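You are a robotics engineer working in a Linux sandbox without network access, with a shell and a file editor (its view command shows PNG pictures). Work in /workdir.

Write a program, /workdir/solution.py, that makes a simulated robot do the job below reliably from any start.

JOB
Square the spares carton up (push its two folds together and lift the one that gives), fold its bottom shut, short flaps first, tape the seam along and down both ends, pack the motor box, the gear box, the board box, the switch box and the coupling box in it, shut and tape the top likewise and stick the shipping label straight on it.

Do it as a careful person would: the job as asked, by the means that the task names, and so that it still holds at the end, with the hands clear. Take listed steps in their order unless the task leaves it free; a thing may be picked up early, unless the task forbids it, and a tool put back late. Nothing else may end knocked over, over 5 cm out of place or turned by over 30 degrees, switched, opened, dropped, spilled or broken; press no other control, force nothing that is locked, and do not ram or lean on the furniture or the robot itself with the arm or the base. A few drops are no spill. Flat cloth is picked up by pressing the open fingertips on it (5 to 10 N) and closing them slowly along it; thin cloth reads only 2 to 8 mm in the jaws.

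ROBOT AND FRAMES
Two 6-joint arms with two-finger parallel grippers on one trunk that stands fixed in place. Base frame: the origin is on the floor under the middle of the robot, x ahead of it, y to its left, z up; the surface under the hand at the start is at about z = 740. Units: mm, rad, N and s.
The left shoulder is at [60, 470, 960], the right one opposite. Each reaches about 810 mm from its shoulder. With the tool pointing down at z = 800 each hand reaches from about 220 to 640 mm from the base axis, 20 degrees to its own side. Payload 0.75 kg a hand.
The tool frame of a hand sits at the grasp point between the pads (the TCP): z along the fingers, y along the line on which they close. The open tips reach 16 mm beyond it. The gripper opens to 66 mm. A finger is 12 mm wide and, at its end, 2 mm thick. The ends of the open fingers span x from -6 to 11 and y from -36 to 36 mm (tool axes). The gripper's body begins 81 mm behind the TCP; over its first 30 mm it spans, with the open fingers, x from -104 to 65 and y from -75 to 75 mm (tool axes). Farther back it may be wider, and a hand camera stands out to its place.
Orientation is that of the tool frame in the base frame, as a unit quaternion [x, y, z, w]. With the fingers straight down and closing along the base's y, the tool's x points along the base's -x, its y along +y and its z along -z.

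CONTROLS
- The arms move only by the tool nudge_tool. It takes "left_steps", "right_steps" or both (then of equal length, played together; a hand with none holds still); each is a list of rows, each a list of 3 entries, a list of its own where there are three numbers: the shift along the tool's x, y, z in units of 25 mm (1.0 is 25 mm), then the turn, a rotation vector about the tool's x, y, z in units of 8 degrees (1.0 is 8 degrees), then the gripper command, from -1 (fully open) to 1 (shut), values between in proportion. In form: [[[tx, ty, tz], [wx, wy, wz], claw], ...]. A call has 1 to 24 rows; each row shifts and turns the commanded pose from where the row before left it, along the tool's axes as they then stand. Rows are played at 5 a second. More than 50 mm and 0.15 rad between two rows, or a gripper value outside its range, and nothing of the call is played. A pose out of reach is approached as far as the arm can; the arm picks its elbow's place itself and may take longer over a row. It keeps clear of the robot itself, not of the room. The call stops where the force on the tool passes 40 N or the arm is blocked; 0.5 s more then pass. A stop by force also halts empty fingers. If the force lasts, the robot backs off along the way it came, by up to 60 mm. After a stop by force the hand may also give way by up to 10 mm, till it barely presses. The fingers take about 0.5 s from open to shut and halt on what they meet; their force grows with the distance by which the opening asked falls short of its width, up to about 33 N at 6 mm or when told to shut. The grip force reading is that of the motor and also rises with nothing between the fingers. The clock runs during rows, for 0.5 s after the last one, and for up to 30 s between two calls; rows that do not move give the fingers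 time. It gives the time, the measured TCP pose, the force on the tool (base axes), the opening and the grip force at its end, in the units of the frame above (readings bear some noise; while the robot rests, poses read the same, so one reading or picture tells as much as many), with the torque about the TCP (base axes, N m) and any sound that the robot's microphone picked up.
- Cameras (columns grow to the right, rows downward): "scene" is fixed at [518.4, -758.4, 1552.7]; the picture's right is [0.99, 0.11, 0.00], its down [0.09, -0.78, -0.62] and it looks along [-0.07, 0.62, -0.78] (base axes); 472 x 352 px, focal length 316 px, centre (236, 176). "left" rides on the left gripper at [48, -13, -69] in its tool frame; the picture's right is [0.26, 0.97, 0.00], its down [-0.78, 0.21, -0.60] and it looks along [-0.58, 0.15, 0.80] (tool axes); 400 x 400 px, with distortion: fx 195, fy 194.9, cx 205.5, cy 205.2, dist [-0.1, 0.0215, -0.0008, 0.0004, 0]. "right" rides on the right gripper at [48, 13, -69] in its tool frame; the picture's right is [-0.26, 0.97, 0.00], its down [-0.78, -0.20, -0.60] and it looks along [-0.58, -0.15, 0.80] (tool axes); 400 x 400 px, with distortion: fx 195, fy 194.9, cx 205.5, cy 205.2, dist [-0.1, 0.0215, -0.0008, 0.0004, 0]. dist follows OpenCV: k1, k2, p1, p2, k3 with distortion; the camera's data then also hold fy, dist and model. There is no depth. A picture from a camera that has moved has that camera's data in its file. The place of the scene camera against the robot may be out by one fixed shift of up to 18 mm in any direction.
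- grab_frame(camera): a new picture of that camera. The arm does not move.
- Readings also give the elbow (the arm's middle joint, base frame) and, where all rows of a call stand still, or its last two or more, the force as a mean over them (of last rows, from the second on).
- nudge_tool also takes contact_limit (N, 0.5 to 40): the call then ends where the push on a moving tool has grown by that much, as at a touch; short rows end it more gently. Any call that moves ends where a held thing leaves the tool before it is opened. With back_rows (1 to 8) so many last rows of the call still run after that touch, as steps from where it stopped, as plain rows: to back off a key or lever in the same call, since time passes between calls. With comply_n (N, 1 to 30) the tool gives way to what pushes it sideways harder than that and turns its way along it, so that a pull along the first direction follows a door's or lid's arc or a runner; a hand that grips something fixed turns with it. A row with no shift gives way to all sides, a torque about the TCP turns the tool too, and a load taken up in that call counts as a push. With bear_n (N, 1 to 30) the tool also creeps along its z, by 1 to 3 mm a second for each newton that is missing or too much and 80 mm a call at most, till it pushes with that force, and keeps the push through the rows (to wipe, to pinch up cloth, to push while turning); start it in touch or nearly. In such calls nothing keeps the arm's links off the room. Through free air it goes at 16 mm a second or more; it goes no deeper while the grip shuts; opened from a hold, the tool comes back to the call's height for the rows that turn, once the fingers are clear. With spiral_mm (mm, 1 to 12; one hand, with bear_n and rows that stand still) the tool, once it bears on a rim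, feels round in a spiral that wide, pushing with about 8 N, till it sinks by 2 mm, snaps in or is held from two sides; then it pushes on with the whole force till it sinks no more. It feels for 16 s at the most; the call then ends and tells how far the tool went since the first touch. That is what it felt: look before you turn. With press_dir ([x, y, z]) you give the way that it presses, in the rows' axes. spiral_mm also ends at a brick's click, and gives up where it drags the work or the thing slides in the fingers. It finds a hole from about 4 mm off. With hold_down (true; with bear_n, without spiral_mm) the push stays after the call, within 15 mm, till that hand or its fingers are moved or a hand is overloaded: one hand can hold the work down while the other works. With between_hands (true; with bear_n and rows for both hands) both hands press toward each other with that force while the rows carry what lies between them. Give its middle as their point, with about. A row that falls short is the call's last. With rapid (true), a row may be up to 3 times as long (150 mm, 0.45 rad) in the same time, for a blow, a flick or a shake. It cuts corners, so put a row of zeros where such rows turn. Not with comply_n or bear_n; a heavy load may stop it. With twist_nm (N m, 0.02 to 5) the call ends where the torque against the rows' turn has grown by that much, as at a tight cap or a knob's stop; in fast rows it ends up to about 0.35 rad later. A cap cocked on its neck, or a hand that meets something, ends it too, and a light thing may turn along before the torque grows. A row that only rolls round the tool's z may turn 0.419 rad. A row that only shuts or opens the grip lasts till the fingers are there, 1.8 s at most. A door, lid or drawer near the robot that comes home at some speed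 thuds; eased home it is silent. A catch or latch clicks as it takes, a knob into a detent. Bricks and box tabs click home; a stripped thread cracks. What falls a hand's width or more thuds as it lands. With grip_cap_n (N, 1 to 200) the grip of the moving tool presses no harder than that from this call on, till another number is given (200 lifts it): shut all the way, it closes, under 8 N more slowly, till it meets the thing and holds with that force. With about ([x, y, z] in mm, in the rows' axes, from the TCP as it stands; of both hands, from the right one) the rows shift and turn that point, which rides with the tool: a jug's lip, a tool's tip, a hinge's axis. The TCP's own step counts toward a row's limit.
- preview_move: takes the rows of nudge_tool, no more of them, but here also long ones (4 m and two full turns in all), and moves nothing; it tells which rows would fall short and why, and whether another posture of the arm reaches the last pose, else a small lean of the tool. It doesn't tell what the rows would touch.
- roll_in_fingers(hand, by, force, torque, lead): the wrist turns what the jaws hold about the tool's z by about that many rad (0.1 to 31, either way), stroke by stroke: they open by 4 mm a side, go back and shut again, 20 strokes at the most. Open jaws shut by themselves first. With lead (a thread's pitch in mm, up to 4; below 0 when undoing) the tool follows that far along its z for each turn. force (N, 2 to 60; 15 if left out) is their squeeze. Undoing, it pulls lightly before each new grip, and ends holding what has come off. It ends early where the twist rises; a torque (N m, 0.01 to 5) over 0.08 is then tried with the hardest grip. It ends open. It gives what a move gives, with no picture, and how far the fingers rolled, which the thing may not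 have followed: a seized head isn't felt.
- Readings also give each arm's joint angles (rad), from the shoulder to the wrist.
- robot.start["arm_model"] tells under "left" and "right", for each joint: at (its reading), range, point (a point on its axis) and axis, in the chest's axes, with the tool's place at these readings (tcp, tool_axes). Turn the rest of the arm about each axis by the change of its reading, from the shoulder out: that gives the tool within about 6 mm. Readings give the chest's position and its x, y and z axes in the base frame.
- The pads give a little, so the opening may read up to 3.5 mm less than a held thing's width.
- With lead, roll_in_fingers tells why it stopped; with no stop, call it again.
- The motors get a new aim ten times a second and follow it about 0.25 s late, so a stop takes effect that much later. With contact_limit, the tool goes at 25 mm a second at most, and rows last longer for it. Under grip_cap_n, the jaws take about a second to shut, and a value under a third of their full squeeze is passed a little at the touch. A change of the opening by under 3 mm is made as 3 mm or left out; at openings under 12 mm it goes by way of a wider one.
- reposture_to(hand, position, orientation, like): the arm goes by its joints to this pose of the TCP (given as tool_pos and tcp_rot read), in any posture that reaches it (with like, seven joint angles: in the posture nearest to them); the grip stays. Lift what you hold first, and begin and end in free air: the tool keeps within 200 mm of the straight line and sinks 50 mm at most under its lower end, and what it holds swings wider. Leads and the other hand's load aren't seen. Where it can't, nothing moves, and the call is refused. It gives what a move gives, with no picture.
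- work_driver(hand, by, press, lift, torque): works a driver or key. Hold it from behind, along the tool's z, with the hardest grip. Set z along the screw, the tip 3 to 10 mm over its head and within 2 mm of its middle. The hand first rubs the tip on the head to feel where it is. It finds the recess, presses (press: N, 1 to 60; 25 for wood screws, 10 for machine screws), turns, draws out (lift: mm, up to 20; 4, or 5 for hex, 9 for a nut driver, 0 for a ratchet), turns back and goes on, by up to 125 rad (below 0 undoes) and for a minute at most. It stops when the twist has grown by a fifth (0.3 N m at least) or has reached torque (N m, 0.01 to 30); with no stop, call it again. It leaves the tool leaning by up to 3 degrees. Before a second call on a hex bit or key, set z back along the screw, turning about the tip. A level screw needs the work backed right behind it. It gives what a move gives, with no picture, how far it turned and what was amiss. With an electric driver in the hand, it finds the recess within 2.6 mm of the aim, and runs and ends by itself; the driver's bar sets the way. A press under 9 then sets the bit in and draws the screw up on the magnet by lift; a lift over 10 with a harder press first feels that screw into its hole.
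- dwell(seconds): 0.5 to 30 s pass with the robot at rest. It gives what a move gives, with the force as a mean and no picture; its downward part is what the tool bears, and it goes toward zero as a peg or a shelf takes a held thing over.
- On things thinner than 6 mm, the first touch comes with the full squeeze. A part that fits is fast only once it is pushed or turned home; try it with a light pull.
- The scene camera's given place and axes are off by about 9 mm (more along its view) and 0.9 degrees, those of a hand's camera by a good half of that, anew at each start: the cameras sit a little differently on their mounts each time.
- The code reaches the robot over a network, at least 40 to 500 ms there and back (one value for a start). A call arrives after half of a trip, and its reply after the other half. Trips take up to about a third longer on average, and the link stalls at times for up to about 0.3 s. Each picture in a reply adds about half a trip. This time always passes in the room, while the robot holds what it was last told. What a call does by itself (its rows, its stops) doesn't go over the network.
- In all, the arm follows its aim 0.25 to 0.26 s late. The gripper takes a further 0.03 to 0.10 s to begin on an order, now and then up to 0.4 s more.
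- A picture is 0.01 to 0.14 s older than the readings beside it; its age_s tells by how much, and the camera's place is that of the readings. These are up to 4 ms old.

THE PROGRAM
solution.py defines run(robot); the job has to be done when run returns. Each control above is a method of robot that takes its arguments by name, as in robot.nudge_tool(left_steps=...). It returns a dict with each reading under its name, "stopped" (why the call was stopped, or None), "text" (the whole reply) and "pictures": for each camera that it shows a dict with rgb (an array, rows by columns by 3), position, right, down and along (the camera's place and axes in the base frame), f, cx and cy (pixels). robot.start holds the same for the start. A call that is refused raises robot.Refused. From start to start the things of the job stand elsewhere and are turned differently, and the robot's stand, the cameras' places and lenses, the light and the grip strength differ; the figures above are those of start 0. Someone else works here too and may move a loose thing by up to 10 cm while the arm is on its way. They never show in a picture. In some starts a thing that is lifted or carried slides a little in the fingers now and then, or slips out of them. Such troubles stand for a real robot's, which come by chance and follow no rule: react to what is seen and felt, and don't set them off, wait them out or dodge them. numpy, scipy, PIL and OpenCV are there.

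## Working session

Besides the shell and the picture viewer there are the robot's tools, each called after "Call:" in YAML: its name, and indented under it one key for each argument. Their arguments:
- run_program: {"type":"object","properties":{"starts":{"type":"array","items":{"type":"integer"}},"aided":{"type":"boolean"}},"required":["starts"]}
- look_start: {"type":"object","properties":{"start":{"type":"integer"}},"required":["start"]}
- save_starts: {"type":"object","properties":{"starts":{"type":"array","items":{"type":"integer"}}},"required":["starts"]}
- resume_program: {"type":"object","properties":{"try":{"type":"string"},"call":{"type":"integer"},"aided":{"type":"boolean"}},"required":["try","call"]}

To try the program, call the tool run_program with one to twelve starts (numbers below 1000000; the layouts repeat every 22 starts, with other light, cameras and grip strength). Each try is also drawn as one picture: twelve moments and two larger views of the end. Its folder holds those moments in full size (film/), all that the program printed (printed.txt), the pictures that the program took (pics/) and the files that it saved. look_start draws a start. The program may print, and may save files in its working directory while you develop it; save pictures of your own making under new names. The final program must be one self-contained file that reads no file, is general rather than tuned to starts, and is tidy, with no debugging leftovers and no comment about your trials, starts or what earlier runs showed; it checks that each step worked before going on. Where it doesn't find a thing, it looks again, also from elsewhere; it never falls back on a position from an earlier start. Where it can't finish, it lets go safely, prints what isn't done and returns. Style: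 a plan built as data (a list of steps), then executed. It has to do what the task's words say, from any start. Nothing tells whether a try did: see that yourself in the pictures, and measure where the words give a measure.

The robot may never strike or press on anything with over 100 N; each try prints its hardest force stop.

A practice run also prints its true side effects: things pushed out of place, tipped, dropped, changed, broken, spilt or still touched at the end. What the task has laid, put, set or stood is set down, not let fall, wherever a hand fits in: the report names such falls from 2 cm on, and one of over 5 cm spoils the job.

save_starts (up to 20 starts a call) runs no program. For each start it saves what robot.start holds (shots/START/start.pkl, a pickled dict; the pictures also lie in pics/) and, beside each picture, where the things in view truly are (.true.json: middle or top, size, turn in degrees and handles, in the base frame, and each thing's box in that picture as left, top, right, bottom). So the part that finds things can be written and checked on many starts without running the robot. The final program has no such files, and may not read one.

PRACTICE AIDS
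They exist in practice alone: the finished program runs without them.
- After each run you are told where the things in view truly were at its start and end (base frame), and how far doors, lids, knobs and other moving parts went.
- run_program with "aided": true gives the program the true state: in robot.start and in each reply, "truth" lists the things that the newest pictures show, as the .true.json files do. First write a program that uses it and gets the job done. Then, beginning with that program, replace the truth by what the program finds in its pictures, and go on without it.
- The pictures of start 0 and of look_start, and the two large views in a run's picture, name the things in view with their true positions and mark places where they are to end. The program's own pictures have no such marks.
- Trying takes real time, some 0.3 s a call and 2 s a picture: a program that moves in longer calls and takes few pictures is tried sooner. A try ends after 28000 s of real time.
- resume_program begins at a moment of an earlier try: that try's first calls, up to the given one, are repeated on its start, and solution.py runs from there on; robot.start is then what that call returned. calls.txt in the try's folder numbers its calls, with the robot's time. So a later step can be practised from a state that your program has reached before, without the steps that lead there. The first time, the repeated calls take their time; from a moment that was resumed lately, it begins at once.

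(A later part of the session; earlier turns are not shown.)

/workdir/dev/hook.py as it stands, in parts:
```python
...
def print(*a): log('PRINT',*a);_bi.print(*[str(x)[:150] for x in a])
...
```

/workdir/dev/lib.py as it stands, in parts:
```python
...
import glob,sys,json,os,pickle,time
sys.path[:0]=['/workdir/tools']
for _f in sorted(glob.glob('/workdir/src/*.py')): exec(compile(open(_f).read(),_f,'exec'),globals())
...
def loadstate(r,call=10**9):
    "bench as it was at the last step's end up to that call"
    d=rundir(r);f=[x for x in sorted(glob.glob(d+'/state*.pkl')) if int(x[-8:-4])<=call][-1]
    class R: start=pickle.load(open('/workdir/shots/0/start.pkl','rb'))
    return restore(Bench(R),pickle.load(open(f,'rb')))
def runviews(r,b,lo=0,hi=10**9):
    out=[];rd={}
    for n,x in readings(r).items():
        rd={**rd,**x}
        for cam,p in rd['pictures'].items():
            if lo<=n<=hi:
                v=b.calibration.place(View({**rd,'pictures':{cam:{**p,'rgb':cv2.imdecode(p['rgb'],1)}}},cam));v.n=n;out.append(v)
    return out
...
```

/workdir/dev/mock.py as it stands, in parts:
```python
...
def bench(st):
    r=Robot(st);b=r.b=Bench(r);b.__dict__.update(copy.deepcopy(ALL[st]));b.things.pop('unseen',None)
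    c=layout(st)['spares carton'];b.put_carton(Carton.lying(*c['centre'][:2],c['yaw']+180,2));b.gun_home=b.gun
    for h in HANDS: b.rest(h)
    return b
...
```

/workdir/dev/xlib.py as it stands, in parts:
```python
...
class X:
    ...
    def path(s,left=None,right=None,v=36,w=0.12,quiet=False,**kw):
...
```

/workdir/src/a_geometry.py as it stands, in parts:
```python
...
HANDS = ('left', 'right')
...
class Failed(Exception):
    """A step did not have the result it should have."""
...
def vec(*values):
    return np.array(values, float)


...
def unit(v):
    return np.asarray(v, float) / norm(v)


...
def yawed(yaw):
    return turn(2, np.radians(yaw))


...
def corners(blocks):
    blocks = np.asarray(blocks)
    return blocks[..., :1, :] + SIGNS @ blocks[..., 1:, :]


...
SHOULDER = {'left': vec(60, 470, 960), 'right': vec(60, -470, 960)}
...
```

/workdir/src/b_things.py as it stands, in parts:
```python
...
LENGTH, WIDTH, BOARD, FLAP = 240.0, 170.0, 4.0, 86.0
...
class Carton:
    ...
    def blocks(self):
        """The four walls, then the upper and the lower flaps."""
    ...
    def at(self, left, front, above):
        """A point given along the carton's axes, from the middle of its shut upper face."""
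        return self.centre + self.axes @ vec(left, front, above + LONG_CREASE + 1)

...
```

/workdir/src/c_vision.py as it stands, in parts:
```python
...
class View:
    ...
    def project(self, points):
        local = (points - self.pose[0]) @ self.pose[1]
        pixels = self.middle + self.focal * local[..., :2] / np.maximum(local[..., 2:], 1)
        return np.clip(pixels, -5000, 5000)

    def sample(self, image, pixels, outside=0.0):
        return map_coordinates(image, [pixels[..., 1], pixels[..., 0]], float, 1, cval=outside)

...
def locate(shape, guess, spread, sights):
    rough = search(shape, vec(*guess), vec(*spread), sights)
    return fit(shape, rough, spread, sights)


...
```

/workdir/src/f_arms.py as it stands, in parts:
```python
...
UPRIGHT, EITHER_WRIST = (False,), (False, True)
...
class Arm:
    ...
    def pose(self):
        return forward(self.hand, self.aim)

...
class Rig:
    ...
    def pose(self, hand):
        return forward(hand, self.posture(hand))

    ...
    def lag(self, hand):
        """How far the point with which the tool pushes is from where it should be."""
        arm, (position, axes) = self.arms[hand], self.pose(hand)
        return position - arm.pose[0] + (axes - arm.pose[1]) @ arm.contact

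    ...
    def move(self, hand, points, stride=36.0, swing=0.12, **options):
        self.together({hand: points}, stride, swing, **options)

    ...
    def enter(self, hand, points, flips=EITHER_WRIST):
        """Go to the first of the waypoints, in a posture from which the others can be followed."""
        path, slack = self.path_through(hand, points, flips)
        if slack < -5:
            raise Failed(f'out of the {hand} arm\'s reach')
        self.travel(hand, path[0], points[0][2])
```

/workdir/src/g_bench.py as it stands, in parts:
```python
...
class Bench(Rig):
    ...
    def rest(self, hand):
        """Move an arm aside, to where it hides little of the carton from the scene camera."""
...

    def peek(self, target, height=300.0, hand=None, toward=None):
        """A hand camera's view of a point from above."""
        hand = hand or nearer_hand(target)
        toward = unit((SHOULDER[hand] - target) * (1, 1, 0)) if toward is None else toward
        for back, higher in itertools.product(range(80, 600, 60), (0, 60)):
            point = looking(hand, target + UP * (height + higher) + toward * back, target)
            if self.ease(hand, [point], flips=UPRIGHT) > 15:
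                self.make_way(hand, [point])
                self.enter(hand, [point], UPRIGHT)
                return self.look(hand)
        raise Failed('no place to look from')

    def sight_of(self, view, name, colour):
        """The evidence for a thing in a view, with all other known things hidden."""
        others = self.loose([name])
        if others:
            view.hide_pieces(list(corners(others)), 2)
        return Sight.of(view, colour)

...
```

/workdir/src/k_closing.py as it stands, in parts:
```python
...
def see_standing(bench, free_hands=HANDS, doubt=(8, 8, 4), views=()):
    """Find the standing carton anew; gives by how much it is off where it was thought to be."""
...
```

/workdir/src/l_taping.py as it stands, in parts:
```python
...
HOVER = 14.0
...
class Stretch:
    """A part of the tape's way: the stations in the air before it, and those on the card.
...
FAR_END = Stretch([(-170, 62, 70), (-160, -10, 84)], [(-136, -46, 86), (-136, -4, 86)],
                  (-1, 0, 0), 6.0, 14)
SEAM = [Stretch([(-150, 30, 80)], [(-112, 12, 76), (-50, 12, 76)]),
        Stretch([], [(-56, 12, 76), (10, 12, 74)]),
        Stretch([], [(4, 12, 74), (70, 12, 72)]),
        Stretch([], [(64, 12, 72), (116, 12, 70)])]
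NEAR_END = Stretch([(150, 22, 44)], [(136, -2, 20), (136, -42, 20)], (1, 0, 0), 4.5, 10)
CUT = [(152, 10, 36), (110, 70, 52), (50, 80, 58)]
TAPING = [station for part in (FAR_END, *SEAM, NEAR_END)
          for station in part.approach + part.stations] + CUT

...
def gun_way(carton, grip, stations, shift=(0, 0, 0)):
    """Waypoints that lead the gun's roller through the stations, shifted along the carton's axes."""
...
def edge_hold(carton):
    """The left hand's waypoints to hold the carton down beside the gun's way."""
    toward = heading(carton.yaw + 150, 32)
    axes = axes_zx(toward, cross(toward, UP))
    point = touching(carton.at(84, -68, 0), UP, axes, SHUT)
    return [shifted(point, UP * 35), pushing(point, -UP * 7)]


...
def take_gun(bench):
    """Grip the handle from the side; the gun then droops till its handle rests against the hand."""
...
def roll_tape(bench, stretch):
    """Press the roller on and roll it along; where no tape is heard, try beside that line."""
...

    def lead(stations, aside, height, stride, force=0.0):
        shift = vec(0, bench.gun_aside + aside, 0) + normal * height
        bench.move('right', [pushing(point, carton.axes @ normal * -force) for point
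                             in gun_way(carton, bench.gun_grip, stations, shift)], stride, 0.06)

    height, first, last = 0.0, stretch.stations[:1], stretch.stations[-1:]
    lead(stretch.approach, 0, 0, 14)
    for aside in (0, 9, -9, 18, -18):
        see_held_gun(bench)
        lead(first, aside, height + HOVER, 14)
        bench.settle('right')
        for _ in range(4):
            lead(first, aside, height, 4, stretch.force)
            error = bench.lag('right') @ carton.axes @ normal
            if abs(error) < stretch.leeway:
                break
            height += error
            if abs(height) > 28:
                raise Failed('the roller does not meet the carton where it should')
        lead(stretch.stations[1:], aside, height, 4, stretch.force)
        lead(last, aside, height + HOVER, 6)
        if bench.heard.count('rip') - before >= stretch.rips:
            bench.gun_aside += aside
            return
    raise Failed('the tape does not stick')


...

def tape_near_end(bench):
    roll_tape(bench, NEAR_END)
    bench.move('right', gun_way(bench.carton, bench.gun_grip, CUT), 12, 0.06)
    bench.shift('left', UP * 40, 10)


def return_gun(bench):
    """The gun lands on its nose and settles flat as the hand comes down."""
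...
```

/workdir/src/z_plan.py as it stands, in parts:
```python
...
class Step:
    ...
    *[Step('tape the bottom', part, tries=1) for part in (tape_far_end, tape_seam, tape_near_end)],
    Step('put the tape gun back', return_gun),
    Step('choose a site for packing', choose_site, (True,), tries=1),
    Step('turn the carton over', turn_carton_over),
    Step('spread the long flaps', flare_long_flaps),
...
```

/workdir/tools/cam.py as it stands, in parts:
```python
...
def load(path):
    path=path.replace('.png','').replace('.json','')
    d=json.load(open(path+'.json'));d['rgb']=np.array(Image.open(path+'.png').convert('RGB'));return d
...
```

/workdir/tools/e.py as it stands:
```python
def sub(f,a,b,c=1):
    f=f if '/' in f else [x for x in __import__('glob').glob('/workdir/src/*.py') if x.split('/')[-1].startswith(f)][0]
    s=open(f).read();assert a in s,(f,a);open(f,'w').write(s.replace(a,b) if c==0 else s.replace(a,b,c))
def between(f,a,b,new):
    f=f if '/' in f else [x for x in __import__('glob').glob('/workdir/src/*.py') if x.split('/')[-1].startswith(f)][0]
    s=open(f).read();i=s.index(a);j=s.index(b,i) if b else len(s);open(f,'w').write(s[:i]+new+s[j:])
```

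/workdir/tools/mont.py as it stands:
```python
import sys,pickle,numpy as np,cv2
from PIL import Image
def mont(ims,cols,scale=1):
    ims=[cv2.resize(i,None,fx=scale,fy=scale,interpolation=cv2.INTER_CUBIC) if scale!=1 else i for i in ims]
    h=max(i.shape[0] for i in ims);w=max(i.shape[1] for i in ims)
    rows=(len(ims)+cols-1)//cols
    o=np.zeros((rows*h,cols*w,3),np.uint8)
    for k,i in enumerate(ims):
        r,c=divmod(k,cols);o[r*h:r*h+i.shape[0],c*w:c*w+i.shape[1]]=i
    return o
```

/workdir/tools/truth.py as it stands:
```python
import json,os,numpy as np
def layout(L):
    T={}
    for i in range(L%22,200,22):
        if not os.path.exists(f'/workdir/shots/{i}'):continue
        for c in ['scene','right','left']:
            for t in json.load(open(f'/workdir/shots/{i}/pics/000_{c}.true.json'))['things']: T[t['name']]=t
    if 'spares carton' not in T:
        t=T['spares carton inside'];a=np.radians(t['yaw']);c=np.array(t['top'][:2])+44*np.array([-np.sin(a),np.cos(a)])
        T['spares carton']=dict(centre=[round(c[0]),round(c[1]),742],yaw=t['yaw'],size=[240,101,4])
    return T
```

```bash
cd /workdir; cat tools/z.py | head -20; python tools/z.py 4 1 0 0 400 400 104_start15:454 104_start15:763 104_start17:474 104_start17:767; ls runs/104_start15 | grep -v state; (python dev/mock.py 0 1 2 3 4 5 6 7 8 9 10 > /tmp/mockA.txt 2>&1 &) ; (python dev/mock.py 11 12 13 14 15 17 18 19 20 21 > /tmp/mockB.txt 2>&1 &)
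```

```text
import sys;sys.path.insert(0,'/workdir/dev')
from lib import *
# z.py cols scale x0 y0 x1 y1 run:call ...
cols,s,x0,y0,x1,y1=map(int,sys.argv[1:7]);ims=[];C={}
for a in sys.argv[7:]:
    r,n=a.split(':');R=C.setdefault(r,None) or readings(r);C[r]=R
    for c,p in R[int(n)]['pictures'].items():
        im=cv2.imdecode(p['rgb'],1)[y0:y1,x0:x1];im=cv2.resize(im,None,fx=s,fy=s,interpolation=cv2.INTER_CUBIC)
        cv2.putText(im,a,(4,16),0,.55,(255,255,0),1);ims.append(im)
save(ims,cols)
calls.txt
film
film.png
log.txt
moves.pkl
pics
printed.txt
readings.pkl
solution.py
```

View /workdir/v/a.png

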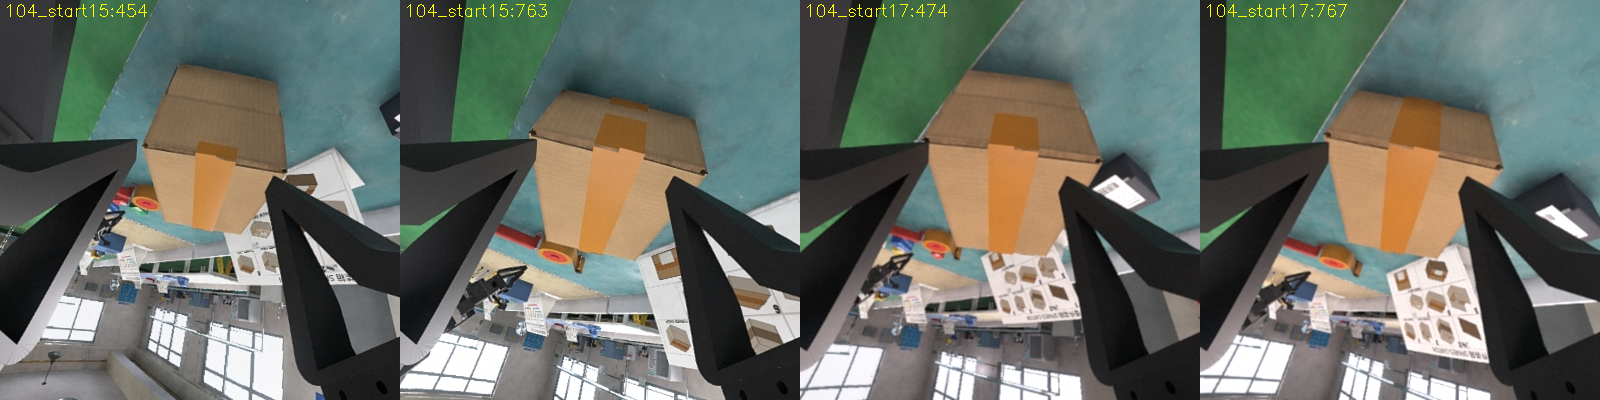

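```bash
cd /workdir; awk '/== tape the bottom/{c++} /== put the tape/{if(c)exit} c' runs/104_start15/log.txt | grep -v "cpu\|MARK\|settle" | cut -c1-170
```

```text
== tape the bottom () call 368 t658
#371 t669 lead:2261 | r lag(0,1,-2) r1 g21.7 F(0,0,0) est(-2,-1,-1) rd2
#373 t671 lead:2261 | r lag(-2,1,-1) r1 g21.7 F(0,0,0) est(0,0,-3) rd0
#376 t675 lead:2261 | r lag(-9,8,-1) r3 g22.9 F(-4,5,0) est(0,5,-4) rd16
#377 t678 lead:2261 | r lag(-11,9,-5) r4 g23.1 F(-4,5,0) est(-1,4,-1) rd14
#378 t679 lead:2261 | r lag(-2,0,-2) r1 g21.7 F(0,0,0) est(0,0,-2) rd12
#380 t681 lead:2261 | r lag(2,0,-2) r0 g21.7 F(0,0,0) est(-1,-1,-1) rd5
#384 t686 lead:2261 | r lag(-9,9,4) r3 g23.1 F(-4,5,0) est(-1,4,-3) rd15
#385 t689 lead:2261 | r lag(-11,9,0) r3 g23.1 F(-4,5,0) est(-1,4,-2) rd13
#386 t690 lead:2261 | r lag(0,-1,5) r1 g21.8 F(0,0,0) est(0,0,-3) rd10
#388 t692 lead:2261 | r lag(1,1,6) r1 g21.8 F(0,0,0) est(0,0,-2) rd2
   >> heard: rip t 695.1
#390 t695 lead:2261 | r lag(-8,7,-3) r3 g23.3 F(-4,5,0) est(-2,4,-3) rd18
   >> heard: rip, rip t 698.1
#391 t698 lead:2261 | r lag(-11,9,-3) r4 g23.4 F(-4,5,0) est(-1,4,-3) rd12
#392 t699 lead:2261 | r lag(-2,2,-1) r1 g21.8 F(0,0,0) est(0,0,-3) rd14
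   RIPS 3 aside -9.0 grip [-55.   -0.3  -2.8  41.9  -3. ]
    snap 393:  [389, -241, 876] y-52.0 t90; backB 90; backT 9; backW 92; frontB 90; frontT 4; leftB 90; leftW 88
== tape the bottom () call 393 t699
#394 t701 lead:2261 | r lag(1,1,-5) r0 g21.8 F(0,0,0) est(-2,-1,0) rd10
#396 t703 lead:2261 | r lag(0,3,-1) r0 g21.7 F(0,0,0) est(-1,-1,0) rd13
   >> heard: rip t 708.1
#400 t708 lead:2261 | r lag(-5,-1,-2) r1 g21.7 F(0,0,-6) est(1,0,-5) rd6
   >> heard: rip, rip, rip t 712.2
#401 t712 lead:2261 | r lag(-1,-6,-2) r1 g21.7 F(0,0,-6) est(0,0,-5) rd8
#402 t714 lead:2261 | r lag(1,-1,4) r0 g21.7 F(0,0,0) est(0,0,-1) rd10
#403 t715 tape_seam:2294 | l lag(-2,-1,-4) r1 g59.8 F(0,0,0) est(0,1,1) rd5
#404 t719 tape_seam:2296 | l lag(1,-1,-2) r0 g0.0 F(0,0,0) est(0,0,2) rd17
#405 t720 tape_seam:2297 | l lag(-1,-2,-1) r1 g0.0 F(0,0,-7) est(1,-1,-7) rd15
#407 t722 lead:2261 | r lag(2,1,7) r1 g21.7 F(0,0,0) est(1,0,-1) rd5
#409 t724 lead:2261 | r lag(-3,0,-3) r1 g21.7 F(0,0,-6) est(1,0,-5) rd9
   >> heard: rip, rip, rip t 729.0
#410 t729 lead:2261 | r lag(-1,-3,-1) r1 g21.7 F(0,0,-6) est(1,0,-4) rd8
#411 t730 lead:2261 | r lag(1,1,-1) r0 g21.7 F(0,0,0) est(0,-1,2) rd10
#413 t732 lead:2261 | r lag(5,1,1) r1 g21.7 F(0,0,0) est(-1,-1,2) rd11
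#415 t735 lead:2261 | r lag(-5,-2,-1) r1 g21.7 F(0,0,-6) est(2,1,-5) rd10
   >> heard: rip, rip, rip t 739.1
#416 t739 lead:2261 | r lag(-1,-2,-1) r1 g21.7 F(0,0,-6) est(0,0,-4) rd7
#417 t740 lead:2261 | r lag(-1,1,0) r1 g21.7 F(0,0,0) est(-1,-1,1) rd12
#419 t742 lead:2261 | r lag(-1,0,2) r0 g21.7 F(0,0,0) est(0,0,0) rd13
#421 t745 lead:2261 | r lag(-3,-1,-3) r1 g21.7 F(0,0,-6) est(0,0,-4) rd7
   >> heard: rip, rip t 748.5
#422 t748 lead:2261 | r lag(-9,0,-10) r2 g21.7 F(0,0,-6) est(0,0,-1) rd14
#423 t750 lead:2261 | r lag(-1,3,-2) r0 g21.7 F(0,0,0) est(-1,-1,2) rd10
   RIPS 12 aside -9.0 grip [-59.   -0.6  -0.8  40.   -2.1]
    snap 424:  [393, -238, 876] y-52.0 t90; backB 90; backT 8; backW 92; frontB 90; leftB 90; leftW 88
== tape the bottom () call 424 t750
#425 t753 lead:2261 | r lag(-2,2,8) r1 g21.7 F(0,0,0) est(1,0,0) rd17
#427 t756 lead:2261 | r lag(-5,3,9) r1 g21.7 F(0,0,0) est(2,0,-1) rd19
   >> heard: rip t 760.6
#431 t761 lead:2261 | r lag(6,-12,7) r2 g21.7 F(3,-4,0) est(2,-2,-2) rd20
#432 t762 lead:2261 | r lag(-1,-3,8) r1 g21.7 F(3,-4,0) est(5,-3,-3) rd23
#433 t765 lead:2261 | r lag(0,7,32) r4 g22.4 F(3,-4,0) est(6,-6,-9) rd16
   >> heard: rip t 766.4
#434 t766 lead:2261 | r lag(-1,0,0) r0 g21.7 F(0,0,0) est(1,0,-1) rd15
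#435 t772 tape_near_end:2304 | r lag(3,-1,-4) r1 g21.7 F(0,0,0) est(-1,0,0) rd14
   >> heard: snap t 773.2
#436 t773 tape_near_end:2304 | r lag(2,-1,-5) r1 g21.7 F(0,0,0) est(0,0,0) rd13
#437 t775 tape_near_end:2305 | l lag(3,0,0) r0 g0.0 F(0,0,0) est(1,-2,1) rd9
   RIPS 2 aside -9.0 grip [-59.3   0.2  -1.3  40.6  -0.9]
    snap 438:  [392, -239, 876] y-52.0 t90; backB 90; backT 6; backW 92; frontB 90; leftB 90; leftW 88
```

```bash
cd /workdir; python tools/z.py 4 2 100 50 330 270 104_start15:454 104_start15:763 104_start17:474 104_start17:767; for s in 15 17; do awk '/== tape the/{c=1} /== put the tape/{c=0} c' runs/104_start$s/log.txt | grep -E "heard|RIPS|F\(0,0,-6|F\(-?[1-9]" | cut -c1-100 | sed 's/lead:2261 | r //; s/est.*//' | awk '/heard/{sub(/ t .*/,"");sub(/ *>> heard: /,"");printf "[%s] ",$0;next} /RIPS/{print "\n" $0;next} {printf "%s ",$3}'; done
```

```text
lag(-9,8,-1) lag(-11,9,-5) lag(-9,9,4) lag(-11,9,0) [rip] lag(-8,7,-3) [rip, rip] lag(-11,9,-3) 
   RIPS 3 aside -9.0 grip [-55.   -0.3  -2.8  41.9  -3. ]
[rip] lag(-5,-1,-2) [rip, rip, rip] lag(-1,-6,-2) lag(-3,0,-3) [rip, rip, rip] lag(-1,-3,-1) lag(-5,-2,-1) [rip, rip, rip] lag(-1,-2,-1) lag(-3,-1,-3) [rip, rip] lag(-9,0,-10) 
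   RIPS 12 aside -9.0 grip [-59.   -0.6  -0.8  40.   -2.1]
[rip] lag(6,-12,7) lag(-1,-3,8) lag(0,7,32) [rip] [snap] 
   RIPS 2 aside -9.0 grip [-59.3   0.2  -1.3  40.6  -0.9]
[rip] lag(-9,8,-3) [rip, rip] lag(-11,9,-5) 
   RIPS 3 aside 0.0 grip [-50.   -1.4  -1.5  42.3  -2. ]
lag(-2,1,0) lag(-3,-5,-1) lag(-1,0,-1) lag(-2,-3,0) [rip] lag(-1,0,-1) [rip, rip] lag(-1,-6,-1) lag(-1,-2,-1) [rip, rip, rip] lag(1,-4,0) lag(-3,2,-1) [rip, rip, rip] lag(1,-1,-1) lag(2,2,-1) [rip, rip] lag(3,2,-1) 
   RIPS 11 aside -9.0 grip [-53.2  -1.1  -0.9  41.7  -1.9]
[rip] lag(1,-5,4) [rip] lag(0,-6,6) [snap] 
   RIPS 2 aside -9.0 grip [-53.4  -0.1  -1.5  42.3  -0.5]
[rip] lag(-11,11,-2) lag(-4,1,-2) [rip] lag(-4,3,0) 
   RIPS 2 aside 0.0 grip [-50.6  -0.4  -5.5  53.9  -0.6]
[rip] lag(-1,0,7) lag(-5,-2,0) [rip, rip, rip] lag(-2,-5,1) lag(0,-1,2) [rip, rip] lag(7,-6,1) [rip] lag(-2,-3,2) [rip, rip, rip] lag(2,-5,1) lag(-3,-2,1) [rip, rip] lag(2,-2,1) 
   RIPS 12 aside 0.0 grip [-56.9  -0.3  -5.6  53.6  -0.5]
[rip] lag(4,-7,7) lag(4,-1,29) lag(5,-6,9) lag(1,2,26) [rip] lag(3,-6,2) [rip] lag(3,-8,5) [rip] [snap] 
   RIPS 4 aside -9.0 grip [-59.4  -1.3  -3.   51.8   0.3]
[rip] lag(-10,11,-3) lag(-6,3,-4) [snap, rip] lag(-6,3,-7) 
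   RIPS 2 aside 0.0 grip [-51.7  -0.6  -3.4  54.   -0.9]
[rip] lag(1,-1,3) [rip, rip, rip] lag(3,-5,3) lag(0,-1,3) [rip, rip] lag(3,-4,3) lag(0,0,3) [rip, rip, rip] lag(3,-5,3) lag(1,1,4) [rip, rip] lag(3,-2,4) 
   RIPS 11 aside 0.0 grip [-52.6  -0.4  -5.1  51.9  -0.5]
[rip] lag(3,-9,1) [rip] lag(3,-11,2) [snap] 
   RIPS 2 aside 0.0 grip [-57.7  -1.   -1.   50.2  -1.3]
```

View /workdir/v/a.png

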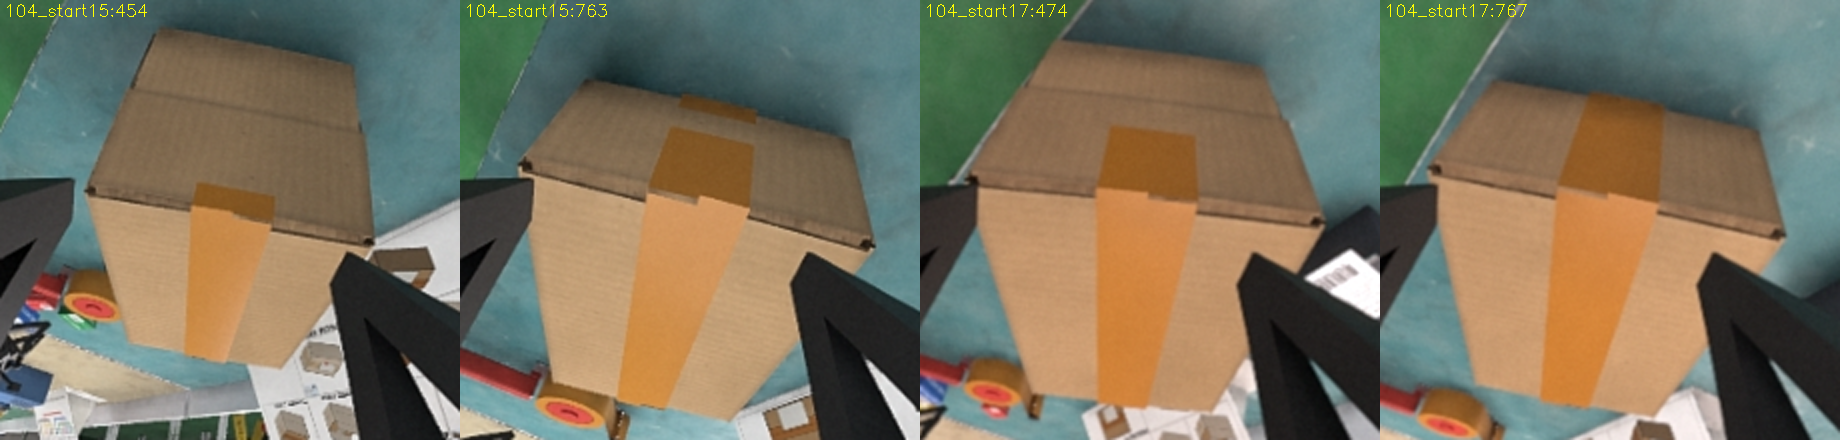

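```bash
cd /workdir; grep -n "snap" runs/104_start15/log.txt | awk -F: '{print $2}' | tr '\n' ' ' | cut -c1-900; grep -A14 "== put the tape" runs/104_start15/log.txt | grep "snap\|TAPEPIC" | cut -c1-60;  grep -A14 "== put the tape" runs/104_start17/log.txt | grep "snap\|TAPEPIC" | cut -c1-60
```

```text
    snap 29     snap 41     snap 263     snap 270     snap 272     snap 274     snap 276     snap 292     snap 298     snap 300     snap 302     snap 304     snap 306     snap 308     snap 310     snap 312     snap 333     snap 335     snap 338     snap 340     snap 341     snap 350     snap 358     snap 368     snap 393     snap 424    >> heard     snap 438     snap 452     snap 472     snap 474     snap 476     snap 478     snap 480     snap 482     snap 484     snap 490     snap 496     snap 498     snap 500     snap 502     snap 504     snap 506     snap 508     snap 510     snap 645     snap 647     snap 650     snap 652     snap 653     snap 660     snap 668     snap 679     snap 690     snap 734    >> heard     snap 747     snap 761     snap 797     snap 812 
    snap 452:  [392, -239, 876] y-52.0 t90; frontB 90
   TAPEPIC 454
    snap 761:  [497, -188, 792] y-61.0 t90; backB 90; backT 
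   TAPEPIC 763
    snap 472:  [375, -226, 876] y-49.0 t90
   TAPEPIC 474
    snap 765:  [523, -153, 792] y-56.0 t90; rightW 89
   TAPEPIC 767
```

```bash
cd /workdir; python tools/z.py 4 3 140 70 290 220 104_start15:452 104_start15:761 104_start17:472 104_start17:765 104_start15:424 104_start15:734 104_start15:438 104_start15:747; cat /tmp/mockA.txt /tmp/mockB.txt | grep -v command | awk '{print $1, substr($0, length($0)-150)}'
```

```text
0 /0 fold_ 31/0 fold_ 9/0 fold_ 18/0 fold_ 16/0 take_ 13/0 tape_ 18/0 tape_ 42/0 tape_ 19/0 retur 23/0 lay_l 56/0 press 49/0 | total 1024 calls 412 rep 6
Traceback Traceback (most recent call last):
File   File "/workdir/dev/mock.py", line 52, in <module>
b=bench(st);out=[]     b=bench(st);out=[]
File   File "/workdir/dev/mock.py", line 45, in bench
r=Robot(st);b=r.b=Bench(r);b.__dict__.update(copy.deepcopy(ALL[st]));b.things.pop('unseen',None)     r=Robot(st);b=r.b=Bench(r);b.__dict__.update(copy.deepcopy(ALL[st]));b.things.pop('unseen',None)
~~~^^^^                                                                ~~~^^^^
KeyError: KeyError: 1
Traceback Traceback (most recent call last):
File   File "/workdir/dev/mock.py", line 52, in <module>
b=bench(st);out=[]     b=bench(st);out=[]
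File   File "/workdir/dev/mock.py", line 45, in bench
r=Robot(st);b=r.b=Bench(r);b.__dict__.update(copy.deepcopy(ALL[st]));b.things.pop('unseen',None)     r=Robot(st);b=r.b=Bench(r);b.__dict__.update(copy.deepcopy(ALL[st]));b.things.pop('unseen',None)
~~~^^^^                                                                ~~~^^^^
KeyError: KeyError: 11
```

View /workdir/v/a.png

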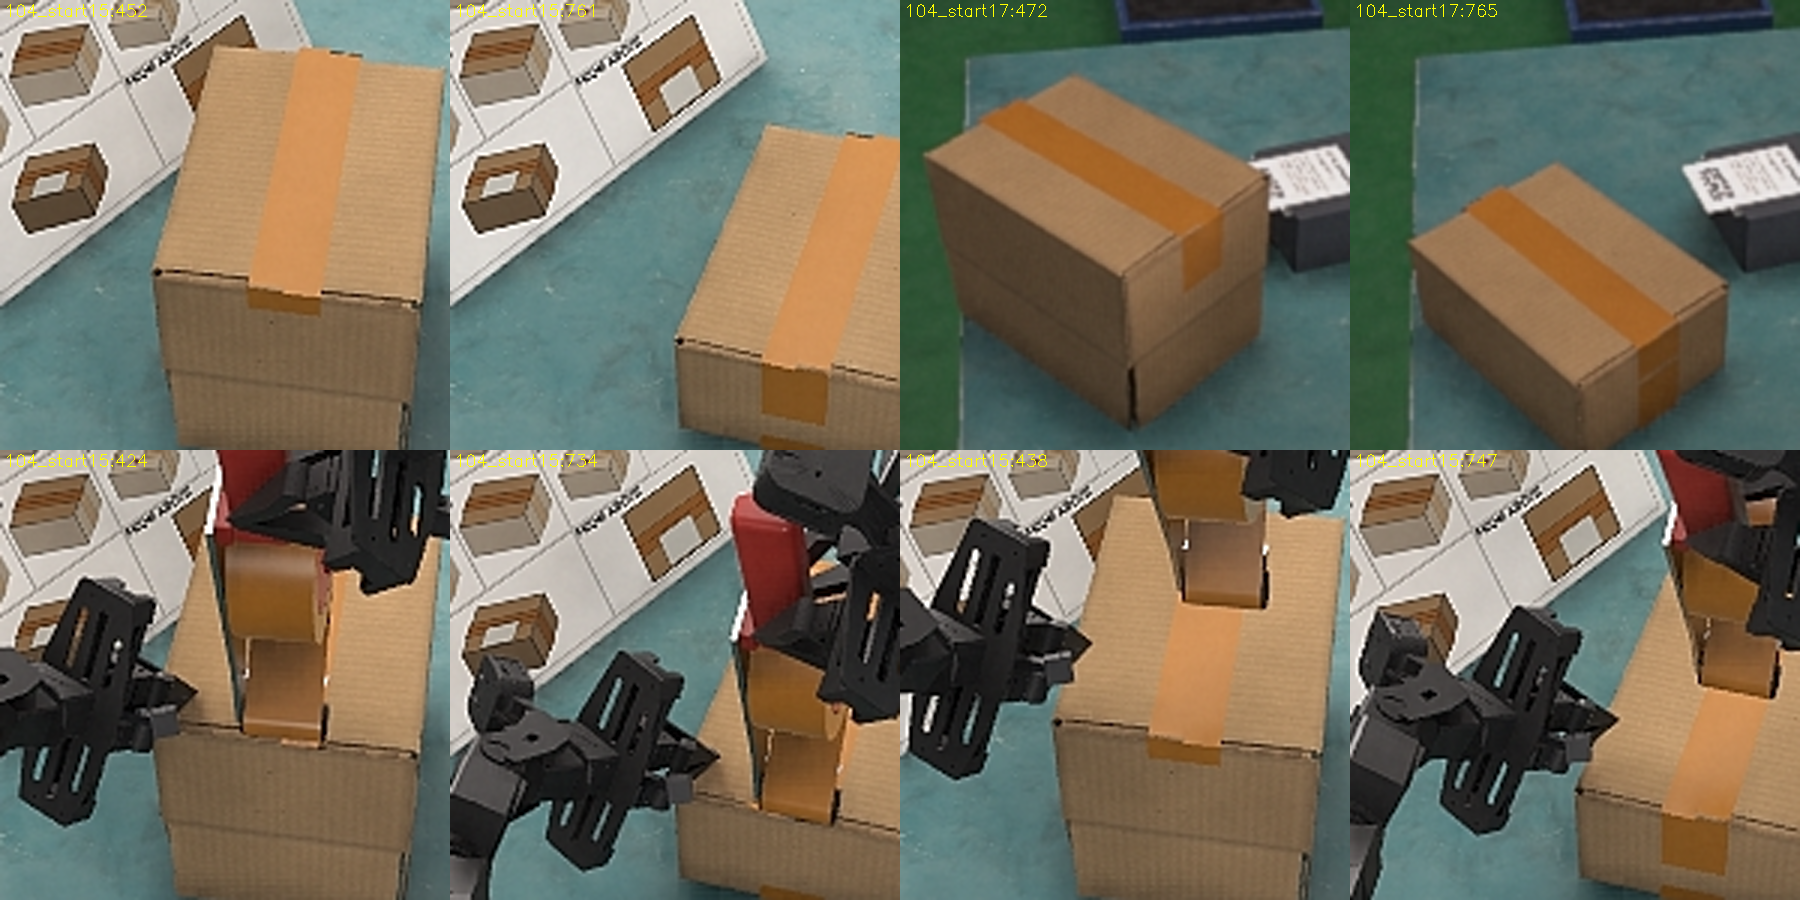

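```bash
cd /workdir; python - <<'E'
import sys;sys.path.insert(0,'/workdir/tools')
from e import *
sub('l_',"NEAR_END = Stretch([(150, 22, 44)], [(136, -2, 20), (136, -42, 20)], (1, 0, 0), 4.5, 10)",
"NEAR_END = Stretch([(150, 22, 44), (154, -6, 24)], [(136, -16, 20), (136, -46, 20)],\n                   (1, 0, 0), 4.5, 10)")
sub('l_',"""TAPING = [station for part in (FAR_END, *SEAM, NEAR_END)
          for station in part.approach + part.stations] + CUT""","""STRETCHES = [FAR_END, *SEAM, NEAR_END]
TAPING = [station for part in STRETCHES for station in part.approach + part.stations] + CUT""")
sub('l_',"""        lead(stretch.stations[1:], aside, height, 4, stretch.force)
        lead(last, aside, height + HOVER, 6)
        if bench.heard.count('rip') - before >= stretch.rips:
""","""        lead(stretch.stations[1:], aside, height, 4, stretch.force)
        caught = bench.lag('right')[2] > 15
        lead(last, aside, height + HOVER, 6)
        if not caught and bench.heard.count('rip') - before >= stretch.rips:
""")
sub('l_',"for aside in (0, 9, -9, 18, -18):","for aside in (0, -9, 9, -18, 18):")
sub('l_',"""def tape_near_end(bench):
    roll_tape(bench, NEAR_END)
    bench.move""","""def tape_near_end(bench):
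    roll_tape(bench, NEAR_END)
    cut_tape(bench)


def cut_tape(bench):
    bench.move""")
open('/workdir/src/l_taping.py','a').write('''

def tape_shown(view, carton, stretch):
    """At each station: 1 if the seam is more orange than the card beside it, else -1; 0 if hidden."""
    normal, shown = vec(*stretch.normal), []
    if (view.pose[0] - carton.at(*vec(LENGTH / 2, 0, 0) * normal)) @ carton.axes @ normal < 40:
        return np.zeros(3)
    for along, above, _ in np.linspace(*stretch.stations, 3):
        point = vec(along, 0, above) - 12 * normal
        point = np.clip(point, (-124, 0, -40), (124, 0, -10)) if normal[0] else point * (0.95, 0, 0)
        pixels = view.project(np.array([carton.at(*point + (0, aside, 0))
                                        for aside in (-8, 8, -52, 52)]))
        orange = view.sample(view.red - view.blue, pixels)
        in_sight = not view.sample(view.hidden, pixels, 1).any()
        shown.append(in_sight * np.sign(orange[:2].mean() - orange[2:].mean() - 0.12))
    return vec(*shown)


def bare_stretches(bench):
    """Look at the carton from beyond either end; gives the stretches where tape is missing."""
    carton, votes = bench.carton, np.zeros((len(STRETCHES), 3))

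    def nudge(values):
        return replace(carton, centre=carton.centre + values[:3], axes=yawed(carton.yaw + values[3]))

    for hand, sign in zip(HANDS, (1, -1)):
        end = carton.at(sign * LENGTH / 2, 0, 0)
        toward = unit(sign * carton.axes[:, 0] + unit((SHOULDER[hand] - end) * (1, 1, 0)))
        view = bench.peek(end, 130, hand, toward, 200)
        match = locate(lambda v: corners(nudge(v).blocks()), np.zeros(4), (7, 7, 5, 2),
                       [bench.sight_of(view, 'carton', 'brown')])
        votes += [tape_shown(view, nudge(match.values), stretch) for stretch in STRETCHES]
    for hand in HANDS:
        bench.rest(hand)
    return [stretch for stretch, vote in zip(STRETCHES, votes) if vote.min() < 0]


def mend_tape(bench):
    """Where a part of the tape is missing, a second strip is run over the first."""
    see_standing(bench)
    bare = bare_stretches(bench)
    if bare:
        take_gun(bench)
        way = edge_hold(bench.carton)
        bench.enter('left', way)
        bench.move('left', way[1:], 8)
        bench.enter('right', gun_way(bench.carton, bench.gun_grip, TAPING), UPRIGHT)
        for stretch in STRETCHES:
            roll_tape(bench, replace(stretch, rips=int(stretch in bare)))
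        cut_tape(bench)
        return_gun(bench)
        raise Failed('a second strip of tape was needed')
''')
sub('g_',"def peek(self, target, height=300.0, hand=None, toward=None):","def peek(self, target, height=300.0, hand=None, toward=None, least_back=80):")
sub('g_',"range(80, 600, 60)","range(least_back, 600, 60)")
sub('z_',"""    Step('put the tape gun back', return_gun),
""","""    Step('put the tape gun back', return_gun),
    Step('check the tape', mend_tape),
""",0)
E
cat > /tmp/t1.py <<'E'
import sys;sys.path.insert(0,'/workdir/dev')
from lib import *
for r,n in (('104_start15',454),('104_start15',763),('104_start17',474),('104_start17',767)):
    b=loadstate(r,n+8);carton=b.carton
    def nudge(values): return replace(carton, centre=carton.centre + values[:3], axes=yawed(carton.yaw + values[3]))
    for view in runviews(r,b,n-2,n):
        if view.n==n-1: continue
        match = locate(lambda v: corners(nudge(v).blocks()), np.zeros(4), (7, 7, 5, 2),[b.sight_of(view, 'carton', 'brown')])
        print(r,view.n,view.camera,match.values,match.agreeing,match.total,[tape_shown(view,nudge(match.values),s).astype(int).tolist() for s in STRETCHES])
E
python /tmp/t1.py; python -c "
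import pickle;print(list(pickle.load(open('/tmp/all.pkl','rb'))))"
```

```text
104_start15 452 scene [ 6.4 -2.9 -4.4  0.1] 161 189 [[0, 0, 0], [0, 0, 0], [0, 1, 1], [1, 1, 1], [1, 1, 1], [1, -1, -1]]
104_start15 454 left [ 1.5 -3.  -4.7 -1.9] 105 137 [[0, 0, 0], [0, 0, 0], [0, 0, 0], [0, 0, 0], [0, 1, 1], [1, -1, -1]]
104_start15 761 scene [-0.2  0.9  0.8  0.1] 206 242 [[0, 0, 0], [1, 1, 1], [1, 1, 1], [1, 1, 1], [1, 1, 1], [1, 1, 1]]
104_start15 763 left [1.5 3.7 2.6 0.8] 139 179 [[0, 0, 0], [0, 0, 1], [1, 1, 1], [1, 1, 1], [1, 1, 0], [1, 1, 1]]
104_start17 472 scene [ 0.5  0.9 -1.8 -0.3] 168 179 [[1, 0, 0], [1, 1, 1], [1, 1, 1], [1, 1, 1], [1, 1, 1], [0, 0, 0]]
104_start17 474 left [ 0.9 -1.  -3.9 -0.9] 156 156 [[0, 0, 0], [0, 0, 0], [0, 0, 1], [0, 1, 1], [1, 0, 1], [1, 1, 1]]
104_start17 765 scene [-0.1  2.8 -1.7 -0.2] 190 216 [[1, 1, 1], [1, 1, 1], [1, 1, 1], [1, 1, 1], [1, 1, 1], [0, 0, 0]]
104_start17 767 left [2.7 2.5 3.4 0.5] 158 195 [[0, 0, 0], [0, 1, 1], [1, 1, 1], [1, 1, 1], [1, 0, 0], [1, 1, 1]]
[0, 2, 5, 10, 12, 15, 16, 21]
```

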